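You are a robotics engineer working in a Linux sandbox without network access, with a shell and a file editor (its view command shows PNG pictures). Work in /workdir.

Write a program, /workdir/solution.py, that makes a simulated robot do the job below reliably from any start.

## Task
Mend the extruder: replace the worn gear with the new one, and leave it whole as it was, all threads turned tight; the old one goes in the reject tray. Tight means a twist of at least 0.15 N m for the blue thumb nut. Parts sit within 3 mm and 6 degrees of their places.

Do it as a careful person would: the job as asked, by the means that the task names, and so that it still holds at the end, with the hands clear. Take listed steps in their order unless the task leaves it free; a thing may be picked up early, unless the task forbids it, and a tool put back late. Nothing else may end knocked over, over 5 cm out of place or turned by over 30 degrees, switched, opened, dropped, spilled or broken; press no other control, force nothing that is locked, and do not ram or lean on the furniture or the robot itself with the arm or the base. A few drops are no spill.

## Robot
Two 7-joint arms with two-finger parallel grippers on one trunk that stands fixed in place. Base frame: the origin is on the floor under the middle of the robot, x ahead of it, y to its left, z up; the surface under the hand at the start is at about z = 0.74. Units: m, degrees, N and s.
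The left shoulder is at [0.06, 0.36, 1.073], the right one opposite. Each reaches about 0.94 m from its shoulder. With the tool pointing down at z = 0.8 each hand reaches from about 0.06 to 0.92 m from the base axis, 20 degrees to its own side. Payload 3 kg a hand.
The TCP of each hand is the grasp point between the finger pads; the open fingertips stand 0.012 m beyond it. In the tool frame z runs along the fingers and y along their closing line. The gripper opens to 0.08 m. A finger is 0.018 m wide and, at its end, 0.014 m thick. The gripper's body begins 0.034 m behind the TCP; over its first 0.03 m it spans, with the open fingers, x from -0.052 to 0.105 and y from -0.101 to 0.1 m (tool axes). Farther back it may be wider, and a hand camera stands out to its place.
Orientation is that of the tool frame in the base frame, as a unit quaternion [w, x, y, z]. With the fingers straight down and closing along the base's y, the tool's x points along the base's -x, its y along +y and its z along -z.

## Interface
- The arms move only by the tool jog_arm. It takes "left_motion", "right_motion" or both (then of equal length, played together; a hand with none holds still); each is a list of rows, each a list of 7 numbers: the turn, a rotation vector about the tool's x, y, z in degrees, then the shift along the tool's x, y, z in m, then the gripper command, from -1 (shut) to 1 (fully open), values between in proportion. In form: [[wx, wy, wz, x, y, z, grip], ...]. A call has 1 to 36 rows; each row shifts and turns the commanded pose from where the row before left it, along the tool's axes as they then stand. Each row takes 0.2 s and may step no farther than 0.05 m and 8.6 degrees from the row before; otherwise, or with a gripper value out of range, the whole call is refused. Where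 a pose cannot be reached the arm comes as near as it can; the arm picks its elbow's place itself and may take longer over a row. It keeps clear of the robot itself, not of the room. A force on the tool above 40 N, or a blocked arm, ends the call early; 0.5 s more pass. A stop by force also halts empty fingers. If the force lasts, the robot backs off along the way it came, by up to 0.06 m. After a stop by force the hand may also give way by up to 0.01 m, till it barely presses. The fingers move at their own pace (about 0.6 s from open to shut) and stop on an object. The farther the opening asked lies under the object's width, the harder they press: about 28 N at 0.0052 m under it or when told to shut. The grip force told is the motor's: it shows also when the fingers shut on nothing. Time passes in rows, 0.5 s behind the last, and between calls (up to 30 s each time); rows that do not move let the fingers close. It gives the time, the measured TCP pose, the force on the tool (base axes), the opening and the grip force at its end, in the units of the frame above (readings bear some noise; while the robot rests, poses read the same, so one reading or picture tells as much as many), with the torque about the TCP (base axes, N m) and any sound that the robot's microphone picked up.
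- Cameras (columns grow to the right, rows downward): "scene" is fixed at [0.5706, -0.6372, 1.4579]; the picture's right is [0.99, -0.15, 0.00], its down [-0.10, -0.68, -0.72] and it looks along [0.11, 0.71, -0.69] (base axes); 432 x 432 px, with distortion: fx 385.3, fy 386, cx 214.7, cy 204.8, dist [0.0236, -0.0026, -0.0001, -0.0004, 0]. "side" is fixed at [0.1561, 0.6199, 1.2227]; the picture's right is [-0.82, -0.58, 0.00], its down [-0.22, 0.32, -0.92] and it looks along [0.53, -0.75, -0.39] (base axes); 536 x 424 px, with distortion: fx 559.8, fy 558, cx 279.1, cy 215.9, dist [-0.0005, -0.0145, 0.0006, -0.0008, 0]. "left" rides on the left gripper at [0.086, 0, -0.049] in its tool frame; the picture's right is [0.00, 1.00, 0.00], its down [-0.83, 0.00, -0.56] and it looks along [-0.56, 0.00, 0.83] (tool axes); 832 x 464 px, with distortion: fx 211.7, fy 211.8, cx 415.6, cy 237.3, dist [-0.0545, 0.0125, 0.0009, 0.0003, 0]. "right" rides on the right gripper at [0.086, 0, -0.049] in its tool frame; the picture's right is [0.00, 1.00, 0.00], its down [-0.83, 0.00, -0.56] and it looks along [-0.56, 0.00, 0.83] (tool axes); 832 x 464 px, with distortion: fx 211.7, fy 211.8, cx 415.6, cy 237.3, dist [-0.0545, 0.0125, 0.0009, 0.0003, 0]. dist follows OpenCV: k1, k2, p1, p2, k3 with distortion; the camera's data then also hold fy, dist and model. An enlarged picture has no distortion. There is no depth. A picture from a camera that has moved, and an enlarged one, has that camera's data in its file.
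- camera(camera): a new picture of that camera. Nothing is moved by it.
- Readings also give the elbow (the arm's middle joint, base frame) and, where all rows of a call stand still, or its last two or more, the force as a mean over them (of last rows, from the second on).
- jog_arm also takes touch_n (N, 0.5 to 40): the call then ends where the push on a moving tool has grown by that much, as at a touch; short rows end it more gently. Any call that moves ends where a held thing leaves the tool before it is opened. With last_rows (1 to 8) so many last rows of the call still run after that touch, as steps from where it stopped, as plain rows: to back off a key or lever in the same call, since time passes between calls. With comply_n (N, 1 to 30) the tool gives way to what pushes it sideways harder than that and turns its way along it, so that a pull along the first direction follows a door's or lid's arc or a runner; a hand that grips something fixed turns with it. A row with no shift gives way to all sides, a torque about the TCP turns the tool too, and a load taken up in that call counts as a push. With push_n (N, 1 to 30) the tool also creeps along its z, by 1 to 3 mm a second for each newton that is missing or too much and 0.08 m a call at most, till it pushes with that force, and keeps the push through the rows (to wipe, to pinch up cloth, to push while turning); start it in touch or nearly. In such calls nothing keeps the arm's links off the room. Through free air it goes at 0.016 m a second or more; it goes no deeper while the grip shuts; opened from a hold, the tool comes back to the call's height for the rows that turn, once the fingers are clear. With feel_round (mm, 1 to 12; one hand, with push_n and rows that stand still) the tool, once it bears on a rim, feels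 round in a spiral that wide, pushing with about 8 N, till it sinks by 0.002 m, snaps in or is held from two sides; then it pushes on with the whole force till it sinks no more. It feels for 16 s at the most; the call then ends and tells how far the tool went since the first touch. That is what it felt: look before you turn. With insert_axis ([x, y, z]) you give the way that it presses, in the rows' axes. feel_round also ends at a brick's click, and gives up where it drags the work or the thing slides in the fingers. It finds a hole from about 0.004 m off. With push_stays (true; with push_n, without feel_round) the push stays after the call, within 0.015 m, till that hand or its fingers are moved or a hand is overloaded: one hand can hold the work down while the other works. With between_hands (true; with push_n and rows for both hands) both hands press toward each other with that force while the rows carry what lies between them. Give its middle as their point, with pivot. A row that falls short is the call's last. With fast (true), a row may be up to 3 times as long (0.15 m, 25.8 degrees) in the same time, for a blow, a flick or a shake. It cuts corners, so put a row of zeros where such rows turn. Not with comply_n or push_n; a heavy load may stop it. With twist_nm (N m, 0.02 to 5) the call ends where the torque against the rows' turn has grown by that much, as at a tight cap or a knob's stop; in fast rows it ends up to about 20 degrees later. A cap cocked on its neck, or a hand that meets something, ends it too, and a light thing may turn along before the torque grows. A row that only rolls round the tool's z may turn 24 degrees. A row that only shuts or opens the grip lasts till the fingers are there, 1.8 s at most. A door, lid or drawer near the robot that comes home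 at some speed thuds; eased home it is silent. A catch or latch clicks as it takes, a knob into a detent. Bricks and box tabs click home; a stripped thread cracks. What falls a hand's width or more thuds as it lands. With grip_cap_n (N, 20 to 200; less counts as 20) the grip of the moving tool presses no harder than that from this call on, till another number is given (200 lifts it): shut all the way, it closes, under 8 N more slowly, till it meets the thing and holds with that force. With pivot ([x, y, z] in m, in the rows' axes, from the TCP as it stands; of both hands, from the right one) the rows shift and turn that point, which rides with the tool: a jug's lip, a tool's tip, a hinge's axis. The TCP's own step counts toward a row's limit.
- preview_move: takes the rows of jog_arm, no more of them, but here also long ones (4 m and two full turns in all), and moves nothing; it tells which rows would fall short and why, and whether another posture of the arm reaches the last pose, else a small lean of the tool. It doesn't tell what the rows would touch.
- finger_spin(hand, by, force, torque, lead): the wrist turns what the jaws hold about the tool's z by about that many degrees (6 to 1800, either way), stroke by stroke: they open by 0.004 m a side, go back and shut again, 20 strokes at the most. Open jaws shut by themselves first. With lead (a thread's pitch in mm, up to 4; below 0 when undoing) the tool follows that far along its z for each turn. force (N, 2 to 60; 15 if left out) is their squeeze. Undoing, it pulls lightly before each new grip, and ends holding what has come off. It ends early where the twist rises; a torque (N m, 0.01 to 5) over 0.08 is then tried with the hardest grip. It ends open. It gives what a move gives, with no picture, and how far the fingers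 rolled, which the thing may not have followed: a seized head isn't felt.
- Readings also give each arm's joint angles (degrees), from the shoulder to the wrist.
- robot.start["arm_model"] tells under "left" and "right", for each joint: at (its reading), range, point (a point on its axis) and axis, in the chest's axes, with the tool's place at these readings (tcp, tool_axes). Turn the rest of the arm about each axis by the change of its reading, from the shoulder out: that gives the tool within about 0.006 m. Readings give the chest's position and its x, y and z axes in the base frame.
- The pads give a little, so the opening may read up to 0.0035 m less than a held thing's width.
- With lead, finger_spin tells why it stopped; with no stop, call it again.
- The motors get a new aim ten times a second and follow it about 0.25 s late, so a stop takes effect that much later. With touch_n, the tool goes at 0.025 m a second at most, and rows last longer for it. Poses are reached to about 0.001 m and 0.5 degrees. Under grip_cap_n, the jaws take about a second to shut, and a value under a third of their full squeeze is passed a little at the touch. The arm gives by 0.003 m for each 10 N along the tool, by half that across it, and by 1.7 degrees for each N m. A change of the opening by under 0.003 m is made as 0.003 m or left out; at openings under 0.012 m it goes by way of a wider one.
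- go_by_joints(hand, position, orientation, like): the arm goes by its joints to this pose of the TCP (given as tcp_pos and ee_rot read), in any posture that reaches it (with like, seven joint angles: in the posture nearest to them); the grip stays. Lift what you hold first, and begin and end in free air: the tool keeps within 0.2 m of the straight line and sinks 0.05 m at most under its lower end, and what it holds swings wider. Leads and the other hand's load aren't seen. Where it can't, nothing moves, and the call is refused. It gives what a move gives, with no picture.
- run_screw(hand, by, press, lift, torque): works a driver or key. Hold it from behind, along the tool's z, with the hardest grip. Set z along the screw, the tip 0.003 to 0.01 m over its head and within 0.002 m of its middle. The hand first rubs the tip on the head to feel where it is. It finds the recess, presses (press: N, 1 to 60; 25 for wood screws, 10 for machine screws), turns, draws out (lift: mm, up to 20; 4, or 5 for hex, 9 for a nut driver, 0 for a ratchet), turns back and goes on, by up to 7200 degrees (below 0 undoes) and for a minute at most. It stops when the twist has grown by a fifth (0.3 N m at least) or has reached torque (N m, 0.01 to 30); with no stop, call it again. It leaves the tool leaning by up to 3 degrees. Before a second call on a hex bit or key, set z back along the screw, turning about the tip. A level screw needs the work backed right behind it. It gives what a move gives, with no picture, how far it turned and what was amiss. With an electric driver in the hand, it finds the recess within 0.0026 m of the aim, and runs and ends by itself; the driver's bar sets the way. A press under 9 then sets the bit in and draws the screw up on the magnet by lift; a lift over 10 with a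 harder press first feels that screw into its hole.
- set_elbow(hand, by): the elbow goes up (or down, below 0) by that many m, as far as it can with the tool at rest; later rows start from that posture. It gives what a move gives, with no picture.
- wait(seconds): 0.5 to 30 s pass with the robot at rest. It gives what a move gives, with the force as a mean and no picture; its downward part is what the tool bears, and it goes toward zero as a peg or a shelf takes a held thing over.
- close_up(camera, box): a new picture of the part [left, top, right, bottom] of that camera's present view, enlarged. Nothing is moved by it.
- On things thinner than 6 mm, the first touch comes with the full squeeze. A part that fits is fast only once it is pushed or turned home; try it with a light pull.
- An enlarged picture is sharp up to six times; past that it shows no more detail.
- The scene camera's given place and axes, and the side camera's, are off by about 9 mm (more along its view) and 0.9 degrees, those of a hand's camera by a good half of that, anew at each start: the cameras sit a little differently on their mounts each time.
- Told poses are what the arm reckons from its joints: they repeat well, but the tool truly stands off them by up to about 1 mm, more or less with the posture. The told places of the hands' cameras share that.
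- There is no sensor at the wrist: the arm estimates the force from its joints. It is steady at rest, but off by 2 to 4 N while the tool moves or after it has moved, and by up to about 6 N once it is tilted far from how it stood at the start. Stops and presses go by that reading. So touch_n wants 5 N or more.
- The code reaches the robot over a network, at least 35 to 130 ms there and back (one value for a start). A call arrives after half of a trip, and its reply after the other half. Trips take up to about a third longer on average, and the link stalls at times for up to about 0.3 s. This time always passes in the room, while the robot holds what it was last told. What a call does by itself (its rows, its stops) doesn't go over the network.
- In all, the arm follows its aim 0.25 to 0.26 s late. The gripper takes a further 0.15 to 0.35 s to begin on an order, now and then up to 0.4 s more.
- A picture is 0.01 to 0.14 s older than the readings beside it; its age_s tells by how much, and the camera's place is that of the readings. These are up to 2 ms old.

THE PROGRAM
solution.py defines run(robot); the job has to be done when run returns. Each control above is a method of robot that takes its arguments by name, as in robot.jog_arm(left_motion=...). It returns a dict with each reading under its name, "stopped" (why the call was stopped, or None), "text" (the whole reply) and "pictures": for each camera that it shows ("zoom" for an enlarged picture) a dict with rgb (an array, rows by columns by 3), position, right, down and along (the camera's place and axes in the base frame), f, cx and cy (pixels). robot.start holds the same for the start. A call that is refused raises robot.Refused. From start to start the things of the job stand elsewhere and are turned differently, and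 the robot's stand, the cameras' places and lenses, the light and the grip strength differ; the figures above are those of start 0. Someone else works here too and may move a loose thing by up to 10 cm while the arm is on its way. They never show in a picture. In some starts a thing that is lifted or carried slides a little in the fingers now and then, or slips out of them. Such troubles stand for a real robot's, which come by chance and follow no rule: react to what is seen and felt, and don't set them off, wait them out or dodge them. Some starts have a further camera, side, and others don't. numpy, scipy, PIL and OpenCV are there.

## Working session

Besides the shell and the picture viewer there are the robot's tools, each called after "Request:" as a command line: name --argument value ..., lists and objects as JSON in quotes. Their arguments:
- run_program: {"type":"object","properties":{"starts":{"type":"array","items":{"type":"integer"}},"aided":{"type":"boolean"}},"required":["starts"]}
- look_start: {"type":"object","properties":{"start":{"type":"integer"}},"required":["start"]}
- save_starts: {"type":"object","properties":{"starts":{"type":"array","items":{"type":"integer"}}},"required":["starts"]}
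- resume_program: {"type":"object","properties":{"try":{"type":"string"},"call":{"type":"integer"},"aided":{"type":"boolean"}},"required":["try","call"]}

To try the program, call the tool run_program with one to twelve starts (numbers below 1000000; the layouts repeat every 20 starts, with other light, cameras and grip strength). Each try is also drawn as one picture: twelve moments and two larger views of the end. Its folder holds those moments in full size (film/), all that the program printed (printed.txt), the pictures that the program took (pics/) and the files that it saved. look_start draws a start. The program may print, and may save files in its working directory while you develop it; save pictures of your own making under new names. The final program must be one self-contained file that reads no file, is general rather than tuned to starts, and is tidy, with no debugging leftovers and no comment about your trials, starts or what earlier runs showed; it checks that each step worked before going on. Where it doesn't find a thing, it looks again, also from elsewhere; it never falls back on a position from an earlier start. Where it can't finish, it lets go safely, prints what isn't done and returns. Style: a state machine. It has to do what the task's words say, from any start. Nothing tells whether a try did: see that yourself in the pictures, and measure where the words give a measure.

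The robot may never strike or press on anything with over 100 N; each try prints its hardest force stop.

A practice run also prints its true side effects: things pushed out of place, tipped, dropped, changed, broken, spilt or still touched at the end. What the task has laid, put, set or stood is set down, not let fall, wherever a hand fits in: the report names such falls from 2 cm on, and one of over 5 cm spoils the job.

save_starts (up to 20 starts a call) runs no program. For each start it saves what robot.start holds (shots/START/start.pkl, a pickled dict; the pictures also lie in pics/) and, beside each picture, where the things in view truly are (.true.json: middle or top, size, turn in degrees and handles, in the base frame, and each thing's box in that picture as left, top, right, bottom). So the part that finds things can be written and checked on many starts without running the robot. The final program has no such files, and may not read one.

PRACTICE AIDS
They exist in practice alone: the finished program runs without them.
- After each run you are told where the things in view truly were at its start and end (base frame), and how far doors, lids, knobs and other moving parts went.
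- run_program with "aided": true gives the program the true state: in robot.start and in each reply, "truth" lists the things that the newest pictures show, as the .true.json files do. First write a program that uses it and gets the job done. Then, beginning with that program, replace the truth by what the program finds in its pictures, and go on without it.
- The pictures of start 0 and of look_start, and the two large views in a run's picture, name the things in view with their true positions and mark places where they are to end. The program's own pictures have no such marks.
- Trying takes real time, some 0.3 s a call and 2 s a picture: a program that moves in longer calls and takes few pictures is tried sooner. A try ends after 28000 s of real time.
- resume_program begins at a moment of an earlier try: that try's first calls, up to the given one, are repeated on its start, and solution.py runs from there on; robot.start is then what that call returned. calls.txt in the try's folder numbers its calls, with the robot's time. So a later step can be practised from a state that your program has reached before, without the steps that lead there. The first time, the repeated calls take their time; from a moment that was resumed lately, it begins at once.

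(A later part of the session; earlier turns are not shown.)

Request:
run_program --starts '[40,41,42,43,44,45,46,47,48,49,50,51]'

```text
start 40: the program ran to its end; ended at 851 s after 550 calls; force stops 0; side effects: none; picture: runs/019_start40/film.png
truly, at the start (base frame, m): new gear middle [0.693, 0.276, 0.756], turned 31.0 degrees; extruder cover middle [0.685, 0.0, 0.83], turned -90.0 degrees; blue thumb nut middle [0.685, 0.046, 0.841], turned -90.0 degrees; blue thumb nut middle [0.685, -0.046, 0.841], turned -90.0 degrees; feed wheel middle [0.685, 0.0, 0.848], turned -90.0 degrees; worn gear middle [0.685, 0.0, 0.81], turned -90.0 degrees; scrap top [0.615, -0.24, 0.752], turned -90.0 degrees; reject tray middle [0.615, -0.24, 0.76], turned -90.0 degrees; extruder body middle [0.685, 0.0, 0.799], turned -90.0 degrees; extruder parts board middle [0.685, 0.0, 0.748], turned -90.0 degrees
truly, at the end (base frame, m): new gear middle [0.684, 0.0, 0.81], turned 36.0 degrees; extruder cover middle [0.683, 0.001, 0.83], turned -90.0 degrees; blue thumb nut middle [0.683, 0.046, 0.841], turned -13.0 degrees; blue thumb nut middle [0.684, -0.046, 0.841], turned 103.0 degrees; feed wheel middle [0.684, 0.0, 0.848], turned -89.0 degrees; worn gear middle [0.616, -0.242, 0.76], turned -89.0 degrees; scrap top [0.615, -0.24, 0.752], turned -90.0 degrees; reject tray middle [0.615, -0.24, 0.76], turned -90.0 degrees
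FIT: the thumb nut sits badly in the fingers and is taken up anew
Done: the new gear is in, the extruder is whole and the worn gear is in the reject tray.

start 41: the program ran to its end; ended at 806 s after 538 calls; force stops 0; side effects: none; picture: runs/019_start41/film.png
truly, at the start (base frame, m): new gear middle [0.622, 0.253, 0.756], turned 105.0 degrees; extruder cover middle [0.585, 0.05, 0.83], turned -90.0 degrees; blue thumb nut middle [0.585, 0.096, 0.841], turned -90.0 degrees; blue thumb nut middle [0.585, 0.004, 0.841], turned -90.0 degrees; feed wheel middle [0.585, 0.05, 0.848], turned -90.0 degrees; worn gear middle [0.585, 0.05, 0.81], turned -90.0 degrees; scrap top [0.556, -0.089, 0.752], turned -175.0 degrees; reject tray middle [0.556, -0.089, 0.76], turned -175.0 degrees; extruder body middle [0.585, 0.05, 0.799], turned -90.0 degrees; extruder parts board middle [0.585, 0.05, 0.748], turned -90.0 degrees; extruder leaflet middle [0.896, 0.137, 0.873], turned -84.0 degrees
truly, at the end (base frame, m): new gear middle [0.582, 0.047, 0.81], turned 38.0 degrees; extruder cover middle [0.583, 0.048, 0.83], turned -94.0 degrees; blue thumb nut middle [0.585, 0.093, 0.841], turned 98.0 degrees; blue thumb nut middle [0.58, 0.001, 0.841], turned 104.0 degrees; feed wheel middle [0.583, 0.047, 0.848], turned -94.0 degrees; worn gear middle [0.556, -0.089, 0.76], turned -89.0 degrees; scrap top [0.556, -0.088, 0.752], turned -175.0 degrees
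Done: the new gear is in, the extruder is whole and the worn gear is in the reject tray.

start 42: the program ran to its end; ended at 971 s after 628 calls; force stops 0; side effects: none; picture: runs/019_start42/film.png
truly, at the start (base frame, m): new gear middle [0.645, 0.184, 0.756], turned -171.0 degrees; extruder cover middle [0.635, -0.05, 0.83], turned -90.0 degrees; blue thumb nut middle [0.635, -0.004, 0.841], turned -90.0 degrees; blue thumb nut middle [0.635, -0.096, 0.841], turned -90.0 degrees; feed wheel middle [0.635, -0.05, 0.848], turned -90.0 degrees; worn gear middle [0.635, -0.05, 0.81], turned -90.0 degrees; scrap top [0.565, -0.29, 0.752], turned -90.0 degrees; reject tray middle [0.565, -0.29, 0.76], turned -90.0 degrees; extruder body middle [0.635, -0.05, 0.799], turned -90.0 degrees; extruder parts board middle [0.635, -0.05, 0.748], turned -90.0 degrees
truly, at the end (base frame, m): new gear middle [0.635, -0.049, 0.81], turned 163.0 degrees; extruder cover middle [0.635, -0.05, 0.83], turned -92.0 degrees; blue thumb nut middle [0.636, -0.003, 0.841], turned 178.0 degrees; blue thumb nut middle [0.633, -0.095, 0.841], turned 103.0 degrees; feed wheel middle [0.635, -0.049, 0.848], turned -92.0 degrees; worn gear middle [0.566, -0.291, 0.76], turned -90.0 degrees; scrap top [0.566, -0.29, 0.752], turned -90.0 degrees; reject tray middle [0.566, -0.29, 0.76], turned -90.0 degrees
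FIT: the new gear sits badly in the fingers and is taken up anew
FIT: the new gear slipped from the fingers
PICK_UP: the new gear slipped from the fingers
PICK_UP: the thumb nut slipped from the fingers
FIT: the thumb nut slipped from the fingers
Done: the new gear is in, the extruder is whole and the worn gear is in the reject tray.

start 43: the program ran to its end; ended at 852 s after 545 calls; force stops 0; side effects: none; picture: runs/019_start43/film.png
truly, at the start (base frame, m): new gear middle [0.567, 0.199, 0.756], turned -53.0 degrees; extruder cover middle [0.535, 0.0, 0.83], turned -90.0 degrees; blue thumb nut middle [0.535, 0.046, 0.841], turned -90.0 degrees; blue thumb nut middle [0.535, -0.046, 0.841], turned -90.0 degrees; feed wheel middle [0.535, 0.0, 0.848], turned -90.0 degrees; scrap top [0.529, -0.136, 0.752], turned -169.0 degrees; reject tray middle [0.529, -0.136, 0.76], turned -169.0 degrees; extruder body middle [0.535, 0.0, 0.799], turned -90.0 degrees; extruder parts board middle [0.535, 0.0, 0.748], turned -90.0 degrees; extruder leaflet middle [0.882, -0.065, 0.873], turned -102.0 degrees
truly, at the end (base frame, m): new gear middle [0.535, 0.001, 0.81], turned -113.0 degrees; extruder cover middle [0.536, 0.0, 0.83], turned -90.0 degrees; blue thumb nut middle [0.535, 0.047, 0.841], turned 96.0 degrees; blue thumb nut middle [0.535, -0.045, 0.841], turned 105.0 degrees; feed wheel middle [0.535, 0.001, 0.848], turned -90.0 degrees; worn gear middle [0.529, -0.137, 0.76], turned -104.0 degrees; scrap top [0.529, -0.136, 0.752], turned -169.0 degrees; reject tray middle [0.529, -0.136, 0.76], turned -169.0 degrees
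Done: the new gear is in, the extruder is whole and the worn gear is in the reject tray.

start 44: the program ran to its end; ended at 819 s after 536 calls; force stops 0; side effects: none; picture: runs/019_start44/film.png
truly, at the start (base frame, m): new gear middle [0.434, 0.259, 0.756], turned 33.0 degrees; extruder cover middle [0.485, 0.1, 0.83], turned -90.0 degrees; blue thumb nut middle [0.485, 0.146, 0.841], turned -90.0 degrees; blue thumb nut middle [0.485, 0.054, 0.841], turned -90.0 degrees; feed wheel middle [0.485, 0.1, 0.848], turned -90.0 degrees; worn gear middle [0.485, 0.1, 0.81], turned -90.0 degrees; scrap top [0.415, -0.14, 0.752], turned -90.0 degrees; reject tray middle [0.415, -0.14, 0.76], turned -90.0 degrees; extruder body middle [0.485, 0.1, 0.799], turned -90.0 degrees; extruder parts board middle [0.485, 0.1, 0.748], turned -90.0 degrees
truly, at the end (base frame, m): new gear middle [0.487, 0.1, 0.81], turned 29.0 degrees; extruder cover middle [0.488, 0.1, 0.83], turned -92.0 degrees; blue thumb nut middle [0.488, 0.146, 0.841], turned 92.0 degrees; blue thumb nut middle [0.486, 0.055, 0.841], turned 97.0 degrees; feed wheel middle [0.487, 0.101, 0.848], turned -92.0 degrees; worn gear middle [0.416, -0.143, 0.76], turned -90.0 degrees; scrap top [0.415, -0.141, 0.752], turned -90.0 degrees; yellow cloth middle [0.659, -0.531, 0.761], its own corners [[0.602, -0.595, 0.741], [0.577, -0.528, 0.741], [0.732, -0.54, 0.741], [0.708, -0.645, 0.742]], 24% lying open; reject tray middle [0.415, -0.141, 0.76], turned -90.0 degrees; extruder body middle [0.487, 0.101, 0.799], turned -92.0 degrees
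Done: the new gear is in, the extruder is whole and the worn gear is in the reject tray.

start 45: the program ran to its end; ended at 851 s after 555 calls; force stops 0; side effects: none; picture: runs/019_start45/film.png
truly, at the start (base frame, m): new gear middle [0.59, 0.284, 0.756], turned 14.0 degrees; extruder cover middle [0.685, 0.1, 0.83], turned -90.0 degrees; blue thumb nut middle [0.685, 0.146, 0.841], turned -90.0 degrees; blue thumb nut middle [0.685, 0.054, 0.841], turned -90.0 degrees; feed wheel middle [0.685, 0.1, 0.848], turned -90.0 degrees; worn gear middle [0.685, 0.1, 0.81], turned -90.0 degrees; scrap top [0.615, -0.14, 0.752], turned -90.0 degrees; reject tray middle [0.615, -0.14, 0.76], turned -90.0 degrees; extruder body middle [0.685, 0.1, 0.799], turned -90.0 degrees
truly, at the end (base frame, m): new gear middle [0.685, 0.101, 0.81], turned 14.0 degrees; extruder cover middle [0.685, 0.101, 0.83], turned -91.0 degrees; blue thumb nut middle [0.685, 0.147, 0.841], turned 6.0 degrees; blue thumb nut middle [0.683, 0.055, 0.841], turned 108.0 degrees; feed wheel middle [0.684, 0.101, 0.848], turned -91.0 degrees; worn gear middle [0.616, -0.141, 0.76], turned -88.0 degrees; scrap top [0.615, -0.14, 0.752], turned -90.0 degrees
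PICK_UP: the cover slipped from the fingers
Done: the new gear is in, the extruder is whole and the worn gear is in the reject tray.

start 46: the program ran to its end; ended at 813 s after 529 calls; force stops 0; side effects: none; picture: runs/019_start46/film.png
truly, at the start (base frame, m): new gear middle [0.637, 0.267, 0.756], turned 135.0 degrees; extruder cover middle [0.635, 0.05, 0.83], turned -90.0 degrees; blue thumb nut middle [0.635, 0.096, 0.841], turned -90.0 degrees; blue thumb nut middle [0.635, 0.004, 0.841], turned -90.0 degrees; feed wheel middle [0.635, 0.05, 0.848], turned -90.0 degrees; worn gear middle [0.635, 0.05, 0.81], turned -90.0 degrees; scrap top [0.565, -0.19, 0.752], turned -90.0 degrees; reject tray middle [0.565, -0.19, 0.76], turned -90.0 degrees; extruder body middle [0.635, 0.05, 0.799], turned -90.0 degrees; extruder parts board middle [0.635, 0.05, 0.748], turned -90.0 degrees
truly, at the end (base frame, m): new gear middle [0.634, 0.05, 0.81], turned 135.0 degrees; extruder cover middle [0.634, 0.05, 0.83], turned -91.0 degrees; blue thumb nut middle [0.634, 0.096, 0.841], turned 98.0 degrees; blue thumb nut middle [0.632, 0.004, 0.841], turned 103.0 degrees; feed wheel middle [0.633, 0.05, 0.848], turned -91.0 degrees; worn gear middle [0.566, -0.193, 0.76], turned -90.0 degrees; scrap top [0.565, -0.19, 0.752], turned -90.0 degrees; reject tray middle [0.565, -0.19, 0.76], turned -90.0 degrees
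Done: the new gear is in, the extruder is whole and the worn gear is in the reject tray.

start 47: the program ran to its end; ended at 868 s after 583 calls; force stops 0; side effects: none; picture: runs/019_start47/film.png
truly, at the start (base frame, m): new gear middle [0.579, 0.307, 0.756], turned -81.0 degrees; extruder cover middle [0.685, 0.05, 0.83], turned -90.0 degrees; blue thumb nut middle [0.685, 0.096, 0.841], turned -90.0 degrees; blue thumb nut middle [0.685, 0.004, 0.841], turned -90.0 degrees; feed wheel middle [0.685, 0.05, 0.848], turned -90.0 degrees; worn gear middle [0.685, 0.05, 0.81], turned -90.0 degrees; scrap top [0.615, -0.19, 0.752], turned -90.0 degrees; reject tray middle [0.615, -0.19, 0.76], turned -90.0 degrees; extruder body middle [0.685, 0.05, 0.799], turned -90.0 degrees; extruder parts board middle [0.685, 0.05, 0.748], turned -90.0 degrees
truly, at the end (base frame, m): new gear middle [0.685, 0.049, 0.81], turned -77.0 degrees; extruder cover middle [0.686, 0.049, 0.83], turned -92.0 degrees; blue thumb nut middle [0.687, 0.095, 0.841], turned -13.0 degrees; blue thumb nut middle [0.684, 0.003, 0.841], turned 106.0 degrees; feed wheel middle [0.686, 0.049, 0.848], turned -92.0 degrees; worn gear middle [0.615, -0.189, 0.76], turned -90.0 degrees; scrap top [0.616, -0.189, 0.752], turned -90.0 degrees; reject tray middle [0.616, -0.189, 0.76], turned -90.0 degrees
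FIT: the thumb nut sits badly in the fingers and is taken up anew
Done: the new gear is in, the extruder is whole and the worn gear is in the reject tray.

start 48: the program ran to its end; ended at 845 s after 554 calls; force stops 0; side effects: none; picture: runs/019_start48/film.png
truly, at the start (base frame, m): new gear middle [0.47, 0.343, 0.756], turned 92.0 degrees; extruder cover middle [0.485, 0.1, 0.83], turned -90.0 degrees; blue thumb nut middle [0.485, 0.146, 0.841], turned -90.0 degrees; blue thumb nut middle [0.485, 0.054, 0.841], turned -90.0 degrees; feed wheel middle [0.485, 0.1, 0.848], turned -90.0 degrees; worn gear middle [0.485, 0.1, 0.81], turned -90.0 degrees; scrap top [0.468, -0.035, 0.752], turned -164.0 degrees; extruder leaflet middle [0.804, 0.042, 0.873], turned -81.0 degrees; reject tray middle [0.468, -0.035, 0.76], turned -164.0 degrees; extruder body middle [0.485, 0.1, 0.799], turned -90.0 degrees; extruder parts board middle [0.485, 0.1, 0.748], turned -90.0 degrees
truly, at the end (base frame, m): new gear middle [0.484, 0.1, 0.81], turned 91.0 degrees; extruder cover middle [0.485, 0.099, 0.83], turned -91.0 degrees; blue thumb nut middle [0.485, 0.146, 0.841], turned 104.0 degrees; blue thumb nut middle [0.483, 0.054, 0.841], turned 109.0 degrees; feed wheel middle [0.484, 0.1, 0.848], turned -91.0 degrees; worn gear middle [0.468, -0.035, 0.76], turned -90.0 degrees; scrap top [0.468, -0.035, 0.752], turned -164.0 degrees; yellow cloth middle [0.659, -0.531, 0.761], its own corners [[0.602, -0.595, 0.741], [0.577, -0.528, 0.741], [0.732, -0.54, 0.741], [0.708, -0.645, 0.742]], 24% lying open; extruder body middle [0.484, 0.1, 0.799], turned -91.0 degrees
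FIT: the new gear sits badly in the fingers and is taken up anew
Done: the new gear is in, the extruder is whole and the worn gear is in the reject tray.

start 49: the program ran to its end; ended at 815 s after 560 calls; force stops 0; side effects: none; picture: runs/019_start49/film.png
truly, at the start (base frame, m): new gear middle [0.546, 0.339, 0.756], turned -22.0 degrees; extruder cover middle [0.535, 0.15, 0.83], turned -90.0 degrees; blue thumb nut middle [0.535, 0.196, 0.841], turned -90.0 degrees; blue thumb nut middle [0.535, 0.104, 0.841], turned -90.0 degrees; feed wheel middle [0.535, 0.15, 0.848], turned -90.0 degrees; worn gear middle [0.535, 0.15, 0.81], turned -90.0 degrees; scrap top [0.465, -0.09, 0.752], turned -90.0 degrees; extruder leaflet middle [0.862, 0.082, 0.873], turned -91.0 degrees; reject tray middle [0.465, -0.09, 0.76], turned -90.0 degrees; extruder body middle [0.535, 0.15, 0.799], turned -90.0 degrees; extruder parts board middle [0.535, 0.15, 0.748], turned -90.0 degrees
truly, at the end (base frame, m): new gear middle [0.535, 0.152, 0.81], turned 43.0 degrees; extruder cover middle [0.535, 0.152, 0.83], turned -90.0 degrees; blue thumb nut middle [0.535, 0.198, 0.841], turned -29.0 degrees; blue thumb nut middle [0.535, 0.106, 0.841], turned 100.0 degrees; feed wheel middle [0.535, 0.152, 0.848], turned -90.0 degrees; worn gear middle [0.466, -0.093, 0.76], turned -89.0 degrees; scrap top [0.465, -0.091, 0.752], turned -90.0 degrees; extruder body middle [0.535, 0.152, 0.799], turned -90.0 degrees; yellow cloth middle [0.709, -0.481, 0.761], its own corners [[0.652, -0.545, 0.741], [0.627, -0.478, 0.741], [0.782, -0.49, 0.741], [0.758, -0.595, 0.742]], 24% lying open; extruder parts board middle [0.535, 0.149, 0.748],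 turned -90.0 degrees
Done: the new gear is in, the extruder is whole and the worn gear is in the reject tray.

start 50: the program ran to its end; ended at 937 s after 600 calls; force stops 0; side effects: none; picture: runs/019_start50/film.png
truly, at the start (base frame, m): new gear middle [0.621, 0.334, 0.756], turned -155.0 degrees; extruder cover middle [0.585, 0.15, 0.83], turned -90.0 degrees; blue thumb nut middle [0.585, 0.196, 0.841], turned -90.0 degrees; blue thumb nut middle [0.585, 0.104, 0.841], turned -90.0 degrees; feed wheel middle [0.585, 0.15, 0.848], turned -90.0 degrees; worn gear middle [0.585, 0.15, 0.81], turned -90.0 degrees; scrap top [0.515, -0.09, 0.752], turned -90.0 degrees; reject tray middle [0.515, -0.09, 0.76], turned -90.0 degrees; extruder body middle [0.585, 0.15, 0.799], turned -90.0 degrees; extruder parts board middle [0.585, 0.15, 0.748], turned -90.0 degrees; extruder leaflet middle [0.93, 0.101, 0.873], turned -104.0 degrees
truly, at the end (base frame, m): new gear middle [0.584, 0.15, 0.81], turned 143.0 degrees; extruder cover middle [0.584, 0.15, 0.83], turned -90.0 degrees; blue thumb nut middle [0.584, 0.196, 0.841], turned -146.0 degrees; blue thumb nut middle [0.583, 0.104, 0.841], turned 110.0 degrees; feed wheel middle [0.584, 0.15, 0.848], turned -59.0 degrees; worn gear middle [0.516, -0.093, 0.76], turned -93.0 degrees; scrap top [0.515, -0.09, 0.752], turned -90.0 degrees; extruder body middle [0.584, 0.15, 0.799], turned -91.0 degrees
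PARK: the feed wheel slipped from the fingers
PICK_UP: the feed wheel is not where it was
PICK_UP: the feed wheel slipped from the fingers
FIT: the feed wheel sits badly in the fingers and is taken up anew
Done: the new gear is in, the extruder is whole and the worn gear is in the reject tray.

start 51: the program ran to its end; ended at 822 s after 523 calls; force stops 0; side effects: none; picture: runs/019_start51/film.png
truly, at the start (base frame, m): new gear middle [0.539, 0.295, 0.756], turned -132.0 degrees; extruder cover middle [0.585, 0.1, 0.83], turned -90.0 degrees; blue thumb nut middle [0.585, 0.146, 0.841], turned -90.0 degrees; blue thumb nut middle [0.585, 0.054, 0.841], turned -90.0 degrees; feed wheel middle [0.585, 0.1, 0.848], turned -90.0 degrees; worn gear middle [0.585, 0.1, 0.81], turned -90.0 degrees; scrap top [0.515, -0.14, 0.752], turned -90.0 degrees; reject tray middle [0.515, -0.14, 0.76], turned -90.0 degrees; extruder body middle [0.585, 0.1, 0.799], turned -90.0 degrees; extruder parts board middle [0.585, 0.1, 0.748], turned -90.0 degrees; extruder leaflet middle [0.941, 0.187, 0.873], turned -100.0 degrees
truly, at the end (base frame, m): new gear middle [0.584, 0.101, 0.81], turned -128.0 degrees; extruder cover middle [0.585, 0.101, 0.83], turned -91.0 degrees; blue thumb nut middle [0.585, 0.147, 0.841], turned -12.0 degrees; blue thumb nut middle [0.583, 0.055, 0.841], turned 116.0 degrees; feed wheel middle [0.584, 0.101, 0.848], turned -91.0 degrees; worn gear middle [0.516, -0.14, 0.76], turned -90.0 degrees; scrap top [0.516, -0.14, 0.752], turned -90.0 degrees; reject tray middle [0.516, -0.14, 0.76], turned -90.0 degrees
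Done: the new gear is in, the extruder is whole and the worn gear is in the reject tray.
```

```bash
cd /workdir; cat u4.py; ls runs/019_start42 runs/019_start42/film; tail -5 runs/019_start42/calls.txt | cut -c1-250; ls runs/019_start42/pics | tail -5
```

```text
# final nut angles: forward angle from first touch (mod 360), per nut; 126 = 0.15 Nm
import pickle,glob,sys,numpy as np
for d in sorted(glob.glob('runs/'+sys.argv[1]+'_*')):
    L=pickle.load(open(d+'/calls.pkl','rb'))
    T={int(l.split()[0][1:]):l.split() for l in open(d+'/log.txt') if l[0]=='#'}
    out=[];cur=None
    for n in range(1,len(L)):
        w=T[n][2] if len(T[n])>2 else ''; r=L[n][2]
        if 'left_moment' not in r or not ('start_thread' in w or 'tighten' in w or 'regrip_nut' in w or 'turn_nut' in w) or 'unscrew' in w: continue
        c=[t for t in r.get('truth',[]) if 'nut' in t['name']]; p=np.array(r['left_tcp_pos'])
        b=[t for t in r.get('truth',[]) if 'body' in t['name'] ] or [t for t in r.get('truth',[]) if 'cover' in t['name'] ]
        if not c or not b: continue
        t=min(c,key=lambda t:np.linalg.norm(np.array(t['centre'])-p)); y=t['yaw']-b[0]['yaw']
        if w.endswith('start_thread/feel'): cur=dict(y0=y,n=n,k=0); out.append(cur)
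        if cur is not None and 'tighten' in w: cur['a']=(cur['y0']-y)%360; cur['z']=t['centre'][2]; cur['k']+= w.endswith('turn_nut'); cur['f']=r['left_finger_force']
    print(d[5:],[(o['n'],round(o['y0']),round(o.get('a',-1)),o.get('z'),o['k'],o.get('f')) for o in out])
runs/019_start42:
calls.txt
film
film.png
pics
printed.txt
solution.py

runs/019_start42/film:
00_0s.png
01_44s.png
02_80s.png
03_104s.png
04_156s.png
05_224s.png
06_317s.png
07_438s.png
08_608s.png
09_711s.png
10_834s.png
11_971s.png
624 966.7 s jog_arm
625 967.5 s jog_arm
626 968.5 s jog_arm
627 969.6 s jog_arm
628 970.6 s jog_arm
673_zoom.png
674_zoom.json
674_zoom.png
675_zoom.json
675_zoom.png
```

View /workdir/runs/019_start42/film.png

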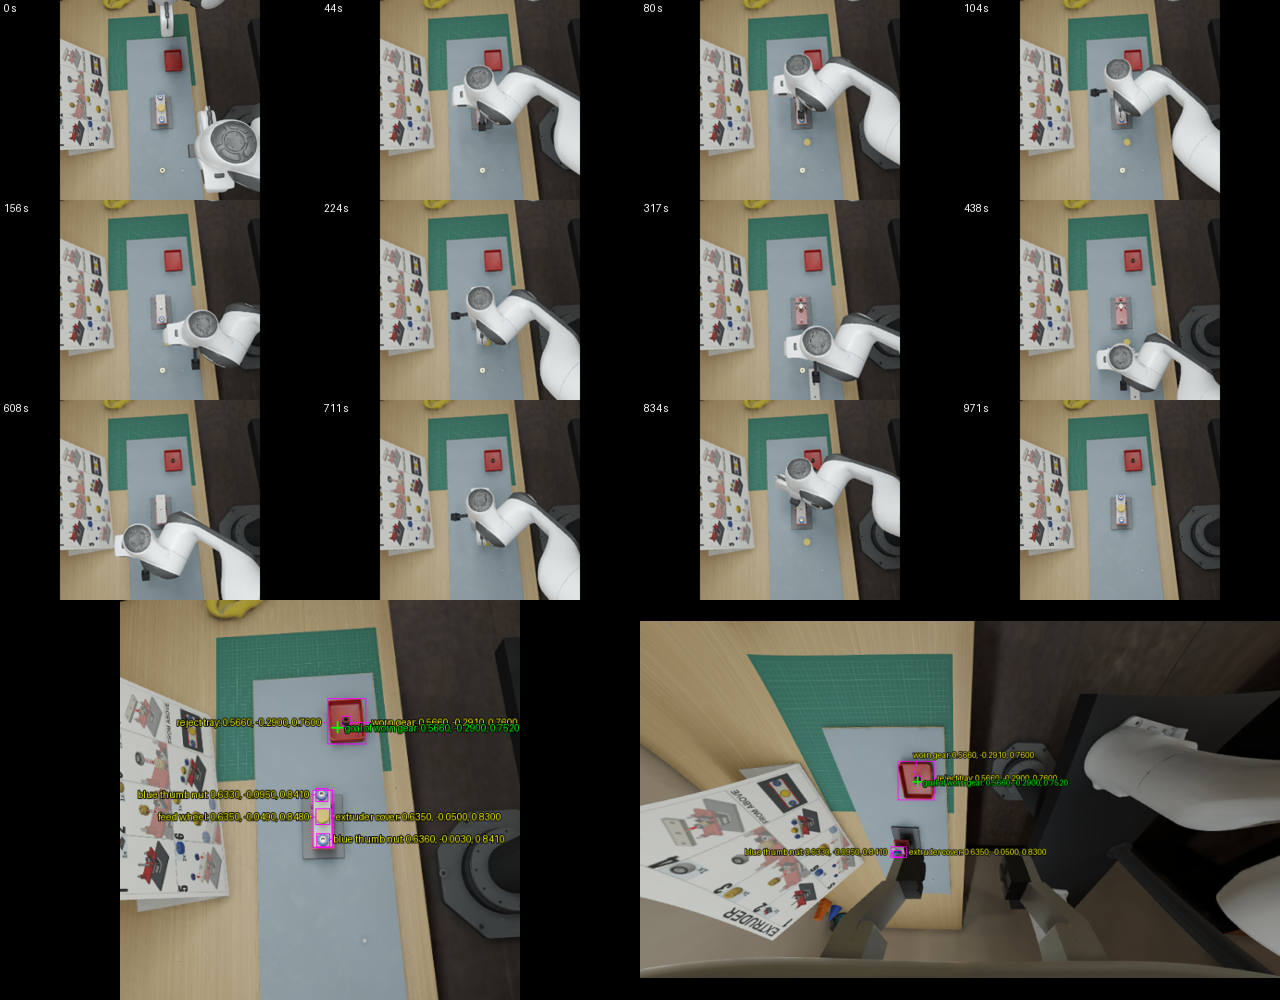

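```bash
cd /workdir; cp solution.py solution_019.py; grep -n "LEAVE\|^!!" runs/017_start15/log.txt | tail -8; tail -12 runs/017_start15/log.txt | cut -c1-200; cat ds.py
```

```text
1182:!! size_up OutOfReach the left hand does not get to its aim
1343:!! pick_up Mishap the left hand met something on its way
1566:!! pick_up Mishap the left hand met something on its way
1754:!! pick_up Mishap the left hand met something on its way
1836:!! pick_up OutOfReach the left hand does not get to its aim
1921:!! pick_up Mishap the left hand met something on its way
1971:!! pick_up Mishap the left hand met something on its way
2053:!! pick_up OutOfReach the left hand does not get to its aim
== leave thumb nut attempts 10
#496 835s _run_code/leave/grip l [825.3, 106.2, 887.7] y-31.5 j7 -12.7 F [-1.2, 2.2, 1.2] Mz 0.01 op 0.05 0.1 
#497 836s rest/rise/go l [823.5, 106.5, 919.9] y-31.5 j7 -12.8 F [0.3, 1.5, 2.3] Mz -0.12 op 0.05 0.0 
#498 838s rest/rise/go l [821.4, 107.5, 947.7] y-31.6 j7 -13.0 F [-0.7, 0.5, 0.5] Mz -0.09 op 0.05 0.1 
#499 840s rest/rise/go l [820.4, 107.4, 962.5] y-31.0 j7 -12.6 F [1.3, 1.2, 0.4] Mz 0.01 op 0.05 0.1 
#500 842s _run_code/leave/grip l [819.9, 107.7, 962.6] y-31.0 j7 -12.6 F [1.5, 2.1, 1.2] Mz 0.11 op 0.0619 0.0 
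#501 842s rest/rise/go l [819.1, 107.8, 975.6] y-31.0 j7 -12.6 F [-0.6, 0.0, 0.0] Mz -0.16 op 0.0619 0.1 
#502 844s rest/rise/go l [817.8, 108.9, 986.3] y-31.0 j7 -12.5 F [-0.4, 0.7, 0.6] Mz -0.09 op 0.0619 0.1 
#503 845s rest/rise/go l [816.6, 109.3, 990.7] y-31.0 j7 -12.5 F [-1.0, 0.1, 0.7] Mz -0.07 op 0.0619 0.1 
#504 846s _run_code/leave/grip r [450.0, -399.6, 1097.8] y0.0 j7 -3.1 F [1.1, 0.9, -0.7] Mz -0.07 op 0.0799 0.1 
#505 847s rest/travel/go r [450.0, -399.6, 1097.8] y0.0 j7 -3.1 F [1.1, 0.8, -0.7] Mz -0.08 op 0.0799 0.0 
END [('new gear', [0.641, 0.171, 0.756], -130.0, 0), ('extruder cover', [0.584, -0.001, 0.83], -91.0, 0), ('blue thumb nut', [0.582, 0.267, 0.759], -180.0, 39), ('blue thumb nut', [0.595, 0.285, 0.755
# dataset of staged drops: list of dicts(run, n, part index, truth centre, tilt)
from rp import *
import re
def dataset():
    out=[]
    for d in sorted(glob.glob('/workdir/runs/016_*')):
        run=os.path.basename(d); S=[s for s in snaps(run) if s[1]=='dropped']
        P=[l for l in open(d+'/printed.txt') if ' lean ' in l]
        for s,l in zip(S,P):
            c=eval(l[l.index('['):])
            if not c or c[0][0][2]<-20: continue
            n=int(re.search(r'#(\d+)',l).group(1))
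            E=s[3]['things'][0][1]['local'][:3,3]
            out.append(dict(run=run,snap=s,n=n,name=l[:9].split(' #')[0].strip(),centre=np.array(c[0][0])*1e-3+E,tilt=c[0][1]))
    return out
def views_of(e):
    """job, part, {call number: view} for the pictures after the drop"""
    j,(part,)=job_at(e['run'],e['snap']); L=calls(e['run']); V=[]
    for n in range(e['snap'][0]+1,min(len(L),e['n']+6)):
        r=L[n][2]
        if L[n][0]=='close_up':
            if L[n][1]['camera']!=j.hand.side: break
            V.append(View(dec(r)['pictures']['zoom'],j.hand))
        elif 'left_tcp_pos' in r: j.hand.reading=r
    return j,part,V[:5]
def crop(v,p,r=0.022,size=200):
    s=apply(inverse(v.camera),p); c=v.pixels(s); h=r*v.f/s[2]
    M=np.array([[size/2/h,0,size/2-c[0]*size/2/h],[0,size/2/h,size/2-c[1]*size/2/h]])
    return cv2.warpAffine((255*(v.rgb/255)**0.8).astype(np.uint8),M,(size,size),flags=cv2.INTER_CUBIC)[::-1,::-1]
```

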